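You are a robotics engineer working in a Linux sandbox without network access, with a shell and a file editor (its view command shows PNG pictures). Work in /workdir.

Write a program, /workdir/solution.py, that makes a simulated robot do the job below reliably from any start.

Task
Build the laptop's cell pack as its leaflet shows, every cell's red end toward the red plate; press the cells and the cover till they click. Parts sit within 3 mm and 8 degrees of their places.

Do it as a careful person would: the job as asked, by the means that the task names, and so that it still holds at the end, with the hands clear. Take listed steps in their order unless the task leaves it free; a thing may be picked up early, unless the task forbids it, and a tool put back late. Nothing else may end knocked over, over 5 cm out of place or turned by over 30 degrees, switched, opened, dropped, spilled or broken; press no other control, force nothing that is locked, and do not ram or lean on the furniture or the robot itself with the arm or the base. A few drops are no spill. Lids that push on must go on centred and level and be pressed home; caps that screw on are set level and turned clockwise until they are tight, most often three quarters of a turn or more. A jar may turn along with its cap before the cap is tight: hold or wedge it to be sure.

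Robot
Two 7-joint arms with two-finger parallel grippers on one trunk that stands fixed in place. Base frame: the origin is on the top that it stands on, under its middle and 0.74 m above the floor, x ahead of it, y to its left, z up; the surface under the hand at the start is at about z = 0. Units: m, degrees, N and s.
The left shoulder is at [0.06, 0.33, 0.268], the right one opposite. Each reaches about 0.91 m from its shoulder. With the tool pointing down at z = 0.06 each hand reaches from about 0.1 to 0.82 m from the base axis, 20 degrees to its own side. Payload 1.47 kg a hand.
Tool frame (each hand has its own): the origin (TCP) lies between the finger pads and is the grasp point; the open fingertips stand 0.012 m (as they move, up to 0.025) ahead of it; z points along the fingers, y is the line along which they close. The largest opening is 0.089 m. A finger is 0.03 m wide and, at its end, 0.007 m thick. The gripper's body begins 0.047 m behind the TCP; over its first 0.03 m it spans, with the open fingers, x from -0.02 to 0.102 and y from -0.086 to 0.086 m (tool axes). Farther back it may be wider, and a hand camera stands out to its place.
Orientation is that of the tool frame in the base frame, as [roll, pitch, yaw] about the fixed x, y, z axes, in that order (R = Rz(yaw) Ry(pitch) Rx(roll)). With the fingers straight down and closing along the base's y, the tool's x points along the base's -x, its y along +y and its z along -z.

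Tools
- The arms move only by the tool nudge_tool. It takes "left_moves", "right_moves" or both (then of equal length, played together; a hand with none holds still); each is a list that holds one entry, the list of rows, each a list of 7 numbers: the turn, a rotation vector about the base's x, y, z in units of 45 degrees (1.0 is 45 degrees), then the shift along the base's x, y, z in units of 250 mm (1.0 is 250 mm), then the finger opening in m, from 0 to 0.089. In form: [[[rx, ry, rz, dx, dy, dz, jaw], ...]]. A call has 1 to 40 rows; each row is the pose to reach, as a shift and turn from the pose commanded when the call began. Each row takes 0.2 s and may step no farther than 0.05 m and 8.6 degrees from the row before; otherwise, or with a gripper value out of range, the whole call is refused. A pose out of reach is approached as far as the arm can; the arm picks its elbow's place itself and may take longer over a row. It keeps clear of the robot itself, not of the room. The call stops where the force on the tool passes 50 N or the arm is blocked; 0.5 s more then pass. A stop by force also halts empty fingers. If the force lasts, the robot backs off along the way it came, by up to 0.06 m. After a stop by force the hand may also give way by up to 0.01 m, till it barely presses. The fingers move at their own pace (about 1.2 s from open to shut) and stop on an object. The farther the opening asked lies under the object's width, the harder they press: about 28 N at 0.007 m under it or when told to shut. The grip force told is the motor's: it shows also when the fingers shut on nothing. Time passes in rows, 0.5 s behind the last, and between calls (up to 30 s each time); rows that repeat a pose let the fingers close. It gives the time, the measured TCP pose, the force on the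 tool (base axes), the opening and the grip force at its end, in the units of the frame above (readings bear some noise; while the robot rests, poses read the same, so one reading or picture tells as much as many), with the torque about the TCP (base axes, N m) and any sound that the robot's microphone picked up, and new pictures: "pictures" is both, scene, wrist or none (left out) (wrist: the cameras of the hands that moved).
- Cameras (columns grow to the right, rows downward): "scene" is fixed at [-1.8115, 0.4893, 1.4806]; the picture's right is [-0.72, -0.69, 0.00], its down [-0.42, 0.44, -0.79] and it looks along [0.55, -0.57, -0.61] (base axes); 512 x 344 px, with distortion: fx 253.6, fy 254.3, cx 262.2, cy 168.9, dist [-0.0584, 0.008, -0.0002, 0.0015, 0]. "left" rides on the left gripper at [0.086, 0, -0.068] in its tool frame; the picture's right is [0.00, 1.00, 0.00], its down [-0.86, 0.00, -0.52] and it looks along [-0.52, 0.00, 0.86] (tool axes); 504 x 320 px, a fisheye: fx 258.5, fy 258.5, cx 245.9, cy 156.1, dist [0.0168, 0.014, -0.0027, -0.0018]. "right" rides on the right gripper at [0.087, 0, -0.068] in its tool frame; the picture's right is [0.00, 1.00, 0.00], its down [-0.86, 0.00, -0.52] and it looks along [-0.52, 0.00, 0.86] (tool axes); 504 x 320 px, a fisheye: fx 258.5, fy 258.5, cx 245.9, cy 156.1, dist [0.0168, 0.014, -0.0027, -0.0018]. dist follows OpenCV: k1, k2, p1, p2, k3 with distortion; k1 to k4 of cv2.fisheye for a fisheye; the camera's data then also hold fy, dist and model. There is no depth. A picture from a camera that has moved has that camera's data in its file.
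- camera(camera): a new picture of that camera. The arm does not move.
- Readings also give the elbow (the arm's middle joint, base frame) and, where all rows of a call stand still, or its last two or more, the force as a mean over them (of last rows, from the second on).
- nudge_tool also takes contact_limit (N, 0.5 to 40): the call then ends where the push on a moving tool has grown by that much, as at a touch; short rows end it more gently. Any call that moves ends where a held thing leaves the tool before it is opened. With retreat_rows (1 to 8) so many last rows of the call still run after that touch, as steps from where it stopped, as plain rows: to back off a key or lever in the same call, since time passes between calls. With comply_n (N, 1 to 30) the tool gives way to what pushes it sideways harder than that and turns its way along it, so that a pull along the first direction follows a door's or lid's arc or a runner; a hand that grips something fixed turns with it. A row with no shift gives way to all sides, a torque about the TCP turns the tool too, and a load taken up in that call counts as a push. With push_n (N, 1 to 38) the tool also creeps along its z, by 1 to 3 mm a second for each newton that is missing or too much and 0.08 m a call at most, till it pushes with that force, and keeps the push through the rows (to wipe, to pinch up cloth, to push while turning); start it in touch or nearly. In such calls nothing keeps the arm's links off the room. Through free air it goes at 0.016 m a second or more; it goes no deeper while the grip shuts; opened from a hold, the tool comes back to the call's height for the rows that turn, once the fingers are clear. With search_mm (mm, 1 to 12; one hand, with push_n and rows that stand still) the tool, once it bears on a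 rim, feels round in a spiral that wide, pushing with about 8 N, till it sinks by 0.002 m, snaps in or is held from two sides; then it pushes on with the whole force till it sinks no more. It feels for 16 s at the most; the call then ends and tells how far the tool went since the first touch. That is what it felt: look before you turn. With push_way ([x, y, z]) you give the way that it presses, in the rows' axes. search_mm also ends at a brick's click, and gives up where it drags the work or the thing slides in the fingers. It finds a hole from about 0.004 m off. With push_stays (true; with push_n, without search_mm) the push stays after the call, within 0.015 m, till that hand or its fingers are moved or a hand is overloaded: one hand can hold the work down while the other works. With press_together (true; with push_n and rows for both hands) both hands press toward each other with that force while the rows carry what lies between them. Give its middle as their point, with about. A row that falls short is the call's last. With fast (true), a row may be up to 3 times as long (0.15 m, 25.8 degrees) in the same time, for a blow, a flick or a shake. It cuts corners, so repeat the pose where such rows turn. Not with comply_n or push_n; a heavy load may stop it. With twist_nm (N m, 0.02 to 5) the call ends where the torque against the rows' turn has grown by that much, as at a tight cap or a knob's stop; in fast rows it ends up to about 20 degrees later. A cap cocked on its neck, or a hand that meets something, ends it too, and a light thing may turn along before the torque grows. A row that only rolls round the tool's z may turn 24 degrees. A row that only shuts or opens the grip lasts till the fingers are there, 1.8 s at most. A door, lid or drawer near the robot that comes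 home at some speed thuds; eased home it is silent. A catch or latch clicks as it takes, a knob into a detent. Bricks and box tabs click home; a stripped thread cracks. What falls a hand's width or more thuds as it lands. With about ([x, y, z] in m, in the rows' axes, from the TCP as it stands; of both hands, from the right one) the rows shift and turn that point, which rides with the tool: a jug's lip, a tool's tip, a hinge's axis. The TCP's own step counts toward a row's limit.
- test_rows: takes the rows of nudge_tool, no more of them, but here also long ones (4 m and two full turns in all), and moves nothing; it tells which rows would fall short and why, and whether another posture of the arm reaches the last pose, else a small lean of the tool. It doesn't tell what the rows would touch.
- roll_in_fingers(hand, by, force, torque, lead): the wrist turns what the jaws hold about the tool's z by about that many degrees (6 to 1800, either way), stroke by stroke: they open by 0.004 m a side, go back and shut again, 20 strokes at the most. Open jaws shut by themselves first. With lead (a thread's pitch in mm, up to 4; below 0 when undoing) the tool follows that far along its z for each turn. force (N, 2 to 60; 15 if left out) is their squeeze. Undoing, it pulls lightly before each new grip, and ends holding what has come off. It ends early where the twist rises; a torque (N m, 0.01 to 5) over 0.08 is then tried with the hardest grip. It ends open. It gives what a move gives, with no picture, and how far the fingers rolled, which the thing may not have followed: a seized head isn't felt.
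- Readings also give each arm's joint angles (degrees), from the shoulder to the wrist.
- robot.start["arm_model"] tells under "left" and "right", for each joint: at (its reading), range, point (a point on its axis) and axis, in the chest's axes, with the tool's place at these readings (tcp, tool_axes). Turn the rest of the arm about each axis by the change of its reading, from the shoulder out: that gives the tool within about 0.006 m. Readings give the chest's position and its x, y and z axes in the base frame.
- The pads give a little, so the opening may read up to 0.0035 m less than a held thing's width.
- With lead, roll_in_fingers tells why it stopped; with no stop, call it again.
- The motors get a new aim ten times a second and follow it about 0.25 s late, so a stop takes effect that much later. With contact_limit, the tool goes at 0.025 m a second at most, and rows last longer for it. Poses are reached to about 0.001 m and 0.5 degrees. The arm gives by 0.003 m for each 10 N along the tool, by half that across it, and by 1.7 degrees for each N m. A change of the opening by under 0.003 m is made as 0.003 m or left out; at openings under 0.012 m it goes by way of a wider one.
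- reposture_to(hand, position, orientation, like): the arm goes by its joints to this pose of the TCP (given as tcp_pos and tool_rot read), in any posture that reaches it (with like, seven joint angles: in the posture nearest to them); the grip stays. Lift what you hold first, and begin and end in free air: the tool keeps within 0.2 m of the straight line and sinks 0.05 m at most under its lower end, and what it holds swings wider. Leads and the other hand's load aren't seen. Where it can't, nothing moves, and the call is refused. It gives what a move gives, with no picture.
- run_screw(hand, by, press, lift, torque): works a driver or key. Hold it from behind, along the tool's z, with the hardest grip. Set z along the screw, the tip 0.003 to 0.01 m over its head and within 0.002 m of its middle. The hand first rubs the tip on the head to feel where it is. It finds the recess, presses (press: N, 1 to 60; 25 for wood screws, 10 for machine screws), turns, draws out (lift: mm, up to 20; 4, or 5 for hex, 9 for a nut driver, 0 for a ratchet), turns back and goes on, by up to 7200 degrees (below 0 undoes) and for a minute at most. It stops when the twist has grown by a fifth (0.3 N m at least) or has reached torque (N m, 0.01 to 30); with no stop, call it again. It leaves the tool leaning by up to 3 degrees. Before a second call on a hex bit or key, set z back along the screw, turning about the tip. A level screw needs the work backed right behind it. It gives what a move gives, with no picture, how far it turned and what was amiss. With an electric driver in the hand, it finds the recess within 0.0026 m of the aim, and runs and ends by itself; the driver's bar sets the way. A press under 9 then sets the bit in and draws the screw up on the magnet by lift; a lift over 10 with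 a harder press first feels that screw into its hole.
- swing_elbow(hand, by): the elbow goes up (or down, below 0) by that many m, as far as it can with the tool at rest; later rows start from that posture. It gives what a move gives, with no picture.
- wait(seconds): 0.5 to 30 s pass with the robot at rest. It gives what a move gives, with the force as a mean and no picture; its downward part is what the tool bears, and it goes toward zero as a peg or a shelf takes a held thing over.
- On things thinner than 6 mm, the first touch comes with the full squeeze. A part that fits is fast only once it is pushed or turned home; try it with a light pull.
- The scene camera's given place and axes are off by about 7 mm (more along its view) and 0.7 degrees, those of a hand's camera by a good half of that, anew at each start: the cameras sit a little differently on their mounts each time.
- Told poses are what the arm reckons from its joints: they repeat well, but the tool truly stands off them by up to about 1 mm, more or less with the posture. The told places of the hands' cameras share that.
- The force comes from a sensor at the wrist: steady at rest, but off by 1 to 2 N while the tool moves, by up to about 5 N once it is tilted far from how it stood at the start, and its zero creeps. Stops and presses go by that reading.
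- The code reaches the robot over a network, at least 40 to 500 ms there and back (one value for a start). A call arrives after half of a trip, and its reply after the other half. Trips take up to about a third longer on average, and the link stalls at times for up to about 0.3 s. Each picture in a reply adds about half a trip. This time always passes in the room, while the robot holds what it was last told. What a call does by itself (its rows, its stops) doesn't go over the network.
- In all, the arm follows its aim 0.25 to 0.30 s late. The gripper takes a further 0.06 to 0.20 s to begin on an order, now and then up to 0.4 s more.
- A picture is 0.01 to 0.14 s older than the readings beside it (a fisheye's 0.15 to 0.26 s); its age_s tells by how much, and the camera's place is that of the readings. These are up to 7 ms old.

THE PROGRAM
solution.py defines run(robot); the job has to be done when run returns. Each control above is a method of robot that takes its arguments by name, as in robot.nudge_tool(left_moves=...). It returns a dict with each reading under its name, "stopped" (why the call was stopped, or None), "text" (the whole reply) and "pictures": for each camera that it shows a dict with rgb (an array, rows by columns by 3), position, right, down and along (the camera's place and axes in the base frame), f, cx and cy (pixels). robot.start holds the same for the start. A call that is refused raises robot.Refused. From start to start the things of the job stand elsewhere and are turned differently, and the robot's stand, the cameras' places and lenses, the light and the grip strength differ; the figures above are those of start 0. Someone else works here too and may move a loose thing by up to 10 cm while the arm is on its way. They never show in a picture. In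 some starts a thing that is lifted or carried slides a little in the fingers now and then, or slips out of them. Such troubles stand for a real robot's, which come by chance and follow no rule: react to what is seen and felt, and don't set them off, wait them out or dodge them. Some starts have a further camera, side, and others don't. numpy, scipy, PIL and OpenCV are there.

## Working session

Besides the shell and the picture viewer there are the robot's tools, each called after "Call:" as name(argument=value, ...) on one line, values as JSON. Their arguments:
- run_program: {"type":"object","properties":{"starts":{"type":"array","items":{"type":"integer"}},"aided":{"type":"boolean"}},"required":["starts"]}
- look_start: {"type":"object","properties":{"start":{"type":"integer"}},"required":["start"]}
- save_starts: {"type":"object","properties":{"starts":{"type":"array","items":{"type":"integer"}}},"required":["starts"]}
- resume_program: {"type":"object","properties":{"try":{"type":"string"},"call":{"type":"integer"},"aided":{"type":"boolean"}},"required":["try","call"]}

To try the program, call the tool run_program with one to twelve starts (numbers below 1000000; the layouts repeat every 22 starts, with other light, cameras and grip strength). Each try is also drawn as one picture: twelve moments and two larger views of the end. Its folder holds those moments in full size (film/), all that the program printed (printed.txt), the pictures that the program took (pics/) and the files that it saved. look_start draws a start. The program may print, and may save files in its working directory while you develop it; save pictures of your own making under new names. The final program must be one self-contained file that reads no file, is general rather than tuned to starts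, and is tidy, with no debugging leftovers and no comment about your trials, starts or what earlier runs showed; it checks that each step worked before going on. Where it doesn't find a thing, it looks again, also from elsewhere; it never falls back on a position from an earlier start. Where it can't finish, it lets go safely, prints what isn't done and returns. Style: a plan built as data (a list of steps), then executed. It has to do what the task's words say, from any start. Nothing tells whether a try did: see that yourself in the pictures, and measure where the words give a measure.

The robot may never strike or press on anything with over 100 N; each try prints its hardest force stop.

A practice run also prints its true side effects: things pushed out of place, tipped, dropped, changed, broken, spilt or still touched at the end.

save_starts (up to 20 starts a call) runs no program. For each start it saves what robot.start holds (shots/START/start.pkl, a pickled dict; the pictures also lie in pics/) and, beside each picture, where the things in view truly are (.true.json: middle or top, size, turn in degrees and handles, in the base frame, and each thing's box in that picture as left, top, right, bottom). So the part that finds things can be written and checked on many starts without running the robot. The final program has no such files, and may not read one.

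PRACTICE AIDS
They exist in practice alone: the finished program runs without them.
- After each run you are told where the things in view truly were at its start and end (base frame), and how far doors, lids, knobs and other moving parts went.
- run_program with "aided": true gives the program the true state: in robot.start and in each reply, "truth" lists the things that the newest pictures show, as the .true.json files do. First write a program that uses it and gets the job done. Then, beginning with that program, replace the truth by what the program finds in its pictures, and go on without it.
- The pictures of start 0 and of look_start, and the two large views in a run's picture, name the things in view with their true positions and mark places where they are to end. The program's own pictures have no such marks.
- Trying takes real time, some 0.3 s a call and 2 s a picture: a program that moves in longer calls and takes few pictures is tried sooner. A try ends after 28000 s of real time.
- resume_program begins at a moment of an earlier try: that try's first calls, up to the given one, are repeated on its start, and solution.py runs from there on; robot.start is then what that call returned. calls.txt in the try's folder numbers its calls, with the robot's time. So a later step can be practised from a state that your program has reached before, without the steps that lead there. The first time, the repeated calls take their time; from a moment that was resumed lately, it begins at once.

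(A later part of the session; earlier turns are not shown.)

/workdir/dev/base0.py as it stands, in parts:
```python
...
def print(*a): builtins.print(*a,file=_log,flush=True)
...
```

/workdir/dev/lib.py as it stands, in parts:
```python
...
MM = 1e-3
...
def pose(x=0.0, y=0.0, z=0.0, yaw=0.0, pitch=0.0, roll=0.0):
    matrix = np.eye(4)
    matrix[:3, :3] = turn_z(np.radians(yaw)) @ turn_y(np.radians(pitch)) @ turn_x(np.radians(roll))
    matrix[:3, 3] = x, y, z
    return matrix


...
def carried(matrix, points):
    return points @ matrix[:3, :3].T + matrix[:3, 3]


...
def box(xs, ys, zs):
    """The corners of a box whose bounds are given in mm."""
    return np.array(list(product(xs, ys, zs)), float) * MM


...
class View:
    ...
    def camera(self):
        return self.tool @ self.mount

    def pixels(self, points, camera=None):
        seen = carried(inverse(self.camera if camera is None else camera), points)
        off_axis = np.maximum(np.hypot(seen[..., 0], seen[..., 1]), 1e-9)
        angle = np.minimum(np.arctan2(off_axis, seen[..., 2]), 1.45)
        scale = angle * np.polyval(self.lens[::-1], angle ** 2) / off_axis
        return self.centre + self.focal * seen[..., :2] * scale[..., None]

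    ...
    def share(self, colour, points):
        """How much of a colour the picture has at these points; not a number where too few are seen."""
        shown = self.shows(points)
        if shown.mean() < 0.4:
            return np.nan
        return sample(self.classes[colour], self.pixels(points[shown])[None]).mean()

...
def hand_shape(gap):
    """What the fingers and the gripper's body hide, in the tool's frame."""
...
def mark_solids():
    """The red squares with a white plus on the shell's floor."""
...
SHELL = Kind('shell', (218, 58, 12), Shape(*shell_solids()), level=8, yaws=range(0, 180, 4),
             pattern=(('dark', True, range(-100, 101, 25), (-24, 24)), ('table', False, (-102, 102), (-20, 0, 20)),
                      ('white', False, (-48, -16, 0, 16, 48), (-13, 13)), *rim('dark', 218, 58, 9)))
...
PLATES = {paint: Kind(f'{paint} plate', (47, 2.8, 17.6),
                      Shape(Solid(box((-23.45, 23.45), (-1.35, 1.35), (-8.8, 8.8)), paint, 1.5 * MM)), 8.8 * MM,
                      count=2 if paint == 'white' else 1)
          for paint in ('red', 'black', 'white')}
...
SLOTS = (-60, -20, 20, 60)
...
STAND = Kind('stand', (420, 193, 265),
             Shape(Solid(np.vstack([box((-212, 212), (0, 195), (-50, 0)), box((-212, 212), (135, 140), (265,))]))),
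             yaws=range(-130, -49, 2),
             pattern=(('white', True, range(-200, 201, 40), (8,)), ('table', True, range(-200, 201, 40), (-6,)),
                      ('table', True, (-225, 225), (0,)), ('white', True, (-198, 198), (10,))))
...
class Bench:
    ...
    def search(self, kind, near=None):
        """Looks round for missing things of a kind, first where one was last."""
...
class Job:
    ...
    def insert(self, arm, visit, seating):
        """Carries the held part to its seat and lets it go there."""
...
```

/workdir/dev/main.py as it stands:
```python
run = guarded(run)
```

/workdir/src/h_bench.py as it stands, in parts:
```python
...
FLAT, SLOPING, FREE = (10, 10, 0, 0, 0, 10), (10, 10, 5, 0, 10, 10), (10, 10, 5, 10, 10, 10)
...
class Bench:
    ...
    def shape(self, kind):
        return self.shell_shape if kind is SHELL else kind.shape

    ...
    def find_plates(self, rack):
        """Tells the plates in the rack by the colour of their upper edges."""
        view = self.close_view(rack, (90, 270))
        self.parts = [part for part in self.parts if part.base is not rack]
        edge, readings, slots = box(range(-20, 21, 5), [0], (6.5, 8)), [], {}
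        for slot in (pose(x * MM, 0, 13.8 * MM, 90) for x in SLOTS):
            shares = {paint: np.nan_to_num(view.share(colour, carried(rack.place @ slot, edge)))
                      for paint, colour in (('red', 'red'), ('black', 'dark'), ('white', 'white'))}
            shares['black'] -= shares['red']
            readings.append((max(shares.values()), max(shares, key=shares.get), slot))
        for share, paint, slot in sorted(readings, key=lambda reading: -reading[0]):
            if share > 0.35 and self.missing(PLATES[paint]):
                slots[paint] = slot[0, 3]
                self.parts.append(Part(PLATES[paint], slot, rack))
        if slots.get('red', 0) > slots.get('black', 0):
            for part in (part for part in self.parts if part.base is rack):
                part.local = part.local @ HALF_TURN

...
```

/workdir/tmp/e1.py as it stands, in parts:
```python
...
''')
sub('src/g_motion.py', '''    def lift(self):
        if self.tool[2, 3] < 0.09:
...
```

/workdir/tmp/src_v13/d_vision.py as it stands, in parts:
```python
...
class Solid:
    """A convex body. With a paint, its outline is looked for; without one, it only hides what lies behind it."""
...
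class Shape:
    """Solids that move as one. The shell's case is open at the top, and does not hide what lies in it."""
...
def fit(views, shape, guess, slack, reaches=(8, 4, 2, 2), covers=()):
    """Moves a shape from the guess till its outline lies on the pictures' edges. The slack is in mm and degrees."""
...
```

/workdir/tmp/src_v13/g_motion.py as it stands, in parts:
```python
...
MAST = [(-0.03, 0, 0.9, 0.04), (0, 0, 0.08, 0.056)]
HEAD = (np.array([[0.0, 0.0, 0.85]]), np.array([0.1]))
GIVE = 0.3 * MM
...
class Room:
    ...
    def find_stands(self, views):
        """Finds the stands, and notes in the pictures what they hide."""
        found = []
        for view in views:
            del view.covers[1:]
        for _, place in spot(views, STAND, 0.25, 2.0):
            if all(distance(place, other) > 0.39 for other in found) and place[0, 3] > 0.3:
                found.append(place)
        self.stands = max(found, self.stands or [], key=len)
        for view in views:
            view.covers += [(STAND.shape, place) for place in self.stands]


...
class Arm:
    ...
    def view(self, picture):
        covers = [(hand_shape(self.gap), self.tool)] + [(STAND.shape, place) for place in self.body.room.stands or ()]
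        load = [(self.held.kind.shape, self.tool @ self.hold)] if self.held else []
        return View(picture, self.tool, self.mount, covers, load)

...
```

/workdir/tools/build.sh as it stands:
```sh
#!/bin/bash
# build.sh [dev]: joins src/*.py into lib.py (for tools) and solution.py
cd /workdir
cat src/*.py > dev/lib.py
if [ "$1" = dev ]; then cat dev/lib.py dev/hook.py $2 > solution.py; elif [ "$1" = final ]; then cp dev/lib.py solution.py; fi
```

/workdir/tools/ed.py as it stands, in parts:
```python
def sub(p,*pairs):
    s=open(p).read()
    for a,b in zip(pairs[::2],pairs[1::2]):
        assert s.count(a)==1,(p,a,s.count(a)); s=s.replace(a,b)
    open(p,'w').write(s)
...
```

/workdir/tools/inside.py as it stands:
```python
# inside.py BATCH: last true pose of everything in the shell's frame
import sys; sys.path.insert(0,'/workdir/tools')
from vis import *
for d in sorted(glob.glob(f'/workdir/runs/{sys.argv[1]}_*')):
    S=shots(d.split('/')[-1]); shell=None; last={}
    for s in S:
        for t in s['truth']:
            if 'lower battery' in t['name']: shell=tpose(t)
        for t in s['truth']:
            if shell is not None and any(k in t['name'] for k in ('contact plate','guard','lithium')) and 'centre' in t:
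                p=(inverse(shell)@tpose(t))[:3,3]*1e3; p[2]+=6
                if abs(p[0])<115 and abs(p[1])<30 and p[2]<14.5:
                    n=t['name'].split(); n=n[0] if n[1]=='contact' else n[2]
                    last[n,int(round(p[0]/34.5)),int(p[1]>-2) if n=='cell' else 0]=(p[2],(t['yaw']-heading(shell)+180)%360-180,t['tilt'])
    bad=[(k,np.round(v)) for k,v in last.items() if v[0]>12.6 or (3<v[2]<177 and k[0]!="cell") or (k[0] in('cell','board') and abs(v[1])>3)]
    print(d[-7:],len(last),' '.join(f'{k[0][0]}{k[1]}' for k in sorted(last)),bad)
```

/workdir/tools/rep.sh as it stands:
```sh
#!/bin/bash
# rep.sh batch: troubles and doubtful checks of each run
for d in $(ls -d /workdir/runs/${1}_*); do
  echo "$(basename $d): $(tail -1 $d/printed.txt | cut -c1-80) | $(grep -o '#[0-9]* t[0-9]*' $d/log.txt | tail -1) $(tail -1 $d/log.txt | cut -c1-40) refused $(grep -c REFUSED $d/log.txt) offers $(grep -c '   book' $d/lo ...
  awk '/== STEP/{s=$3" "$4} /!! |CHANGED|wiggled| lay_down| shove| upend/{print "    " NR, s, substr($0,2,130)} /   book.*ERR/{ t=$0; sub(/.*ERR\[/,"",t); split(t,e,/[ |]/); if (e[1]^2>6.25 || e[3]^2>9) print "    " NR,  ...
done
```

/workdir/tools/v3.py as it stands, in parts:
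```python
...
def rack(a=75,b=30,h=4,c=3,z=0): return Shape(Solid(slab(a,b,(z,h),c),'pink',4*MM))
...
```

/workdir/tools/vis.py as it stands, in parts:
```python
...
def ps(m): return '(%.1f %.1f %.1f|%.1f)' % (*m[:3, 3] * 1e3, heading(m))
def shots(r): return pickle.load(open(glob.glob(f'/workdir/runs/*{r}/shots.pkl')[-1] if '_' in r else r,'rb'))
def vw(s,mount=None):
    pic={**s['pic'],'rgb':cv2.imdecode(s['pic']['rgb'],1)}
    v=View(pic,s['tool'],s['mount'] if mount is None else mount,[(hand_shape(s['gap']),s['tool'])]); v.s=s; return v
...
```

View /workdir/tmp/m.png

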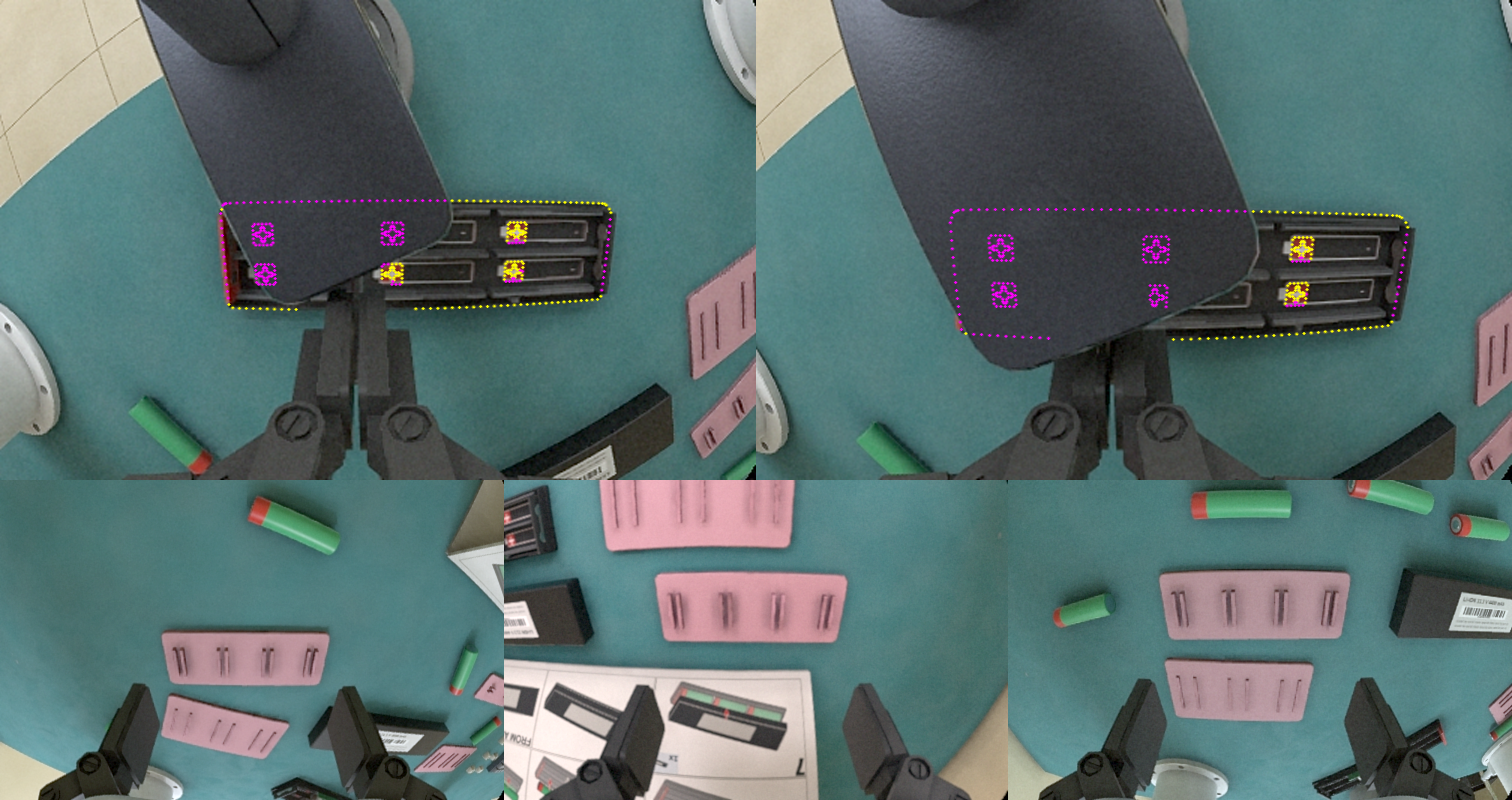

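```bash
cd /workdir/tools; python3 - <<'E'
from vis import *
from scipy.optimize import least_squares
S=shots('068_start3'); a,b=vw(S[72]),vw(S[73])
for p,q in (((292,305),(249,372)),((455,225),(507,266))):
    r=least_squares(lambda x:np.r_[a.pixels(x[None])[0]-np.array(p)/1.5,b.pixels(x[None])[0]-np.array(q)/1.5],[.06,0,.07]); print(r.x*1e3,r.fun)
print(a.camera[:3,3],b.camera[:3,3])
import re
edge=box(range(-20,21,5),[0],(6.5,8))
for run in sorted(glob.glob('/workdir/runs/06[0238]_*'))+sorted(glob.glob('/workdir/runs/059_*')):
    run=run.split('/')[-1]; S=shots(run); L=open(f'/workdir/runs/{run}/log.txt').read().split('\n'); out=[]
    for i,l in enumerate(L):
        if l.startswith('   racked') and 'plate' in l and 'plate rack' in L[i-1]:
            n=int(re.search(r'PIC(\d+)',L[i-2])[1]); m=re.search(r'\((\S+) (\S+) \S+\|(\S+)\)',L[i-1]); rack=pose(float(m[1])/1e3,float(m[2])/1e3,0,float(m[3])); v=vw(S[n])
            row=[]
            for x in SLOTS:
                slot=rack@pose(x*MM,0,13.8*MM,90); pts=carried(slot,edge)
                ts=[t['name'][0] for t in S[n]['truth'] if 'contact plate' in t['name'] and np.linalg.norm(slot[:3,3]-t['centre'])<.005]
                if ts in ([],['b']): row.append('%s d%.2f k%.2f p%.2f'%((ts or '-')[0],v.share('dark',pts)-v.share('red',pts),v.share('black',pts),v.share('pink',pts)))
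            if len(out)<1 or any('-' in r for r in row) and i>len(L)-60: out.append(' | '.join(row))
    print(run,*out,sep='\n   ')
E
```

```text
[ 71.56 -21.93 109.33] [-3.56 -1.62  2.4   1.09]
[ 70.79  24.65 108.01] [-0.38  0.55  0.26 -0.35]
[0.05 0.01 0.2 ] [0.05 0.01 0.17]
060_start106
   b d1.00 k1.00 p0.00
060_start12
   b d1.00 k0.22 p0.78
060_start71
   b d0.86 k1.00 p0.00
060_start73
   b d0.48 k0.97 p0.00
062_start106
   b d1.00 k1.00 p0.00
062_start12
   b d0.99 k0.26 p0.73
062_start71
   b d0.89 k1.00 p0.00
063_start12
   b d0.99 k0.32 p0.53
063_start16
   b d0.44 k0.92 p0.00
063_start3
   b d0.41 k0.90 p0.00
068_start12
   b d1.00 k0.17 p0.85
   - d-0.12 k0.08 p0.90 | - d0.45 k0.07 p0.91 | - d0.34 k0.08 p0.90 | - d-0.17 k0.06 p0.90
068_start16
   b d0.58 k0.99 p0.00
   - d0.07 k0.03 p0.87 | - d0.61 k0.02 p0.88 | - d0.58 k0.02 p0.87 | - d0.09 k0.04 p0.89
068_start3
   b d0.42 k0.89 p0.00
   - d0.00 k0.02 p0.78 | - d0.45 k0.02 p0.78 | - d0.40 k0.02 p0.78 | - d0.01 k0.02 p0.79
059_start101
   b d0.97 k1.00 p0.00
059_start104
   b d0.50 k0.96 p0.00
059_start12
   b d1.00 k0.49 p0.52
```

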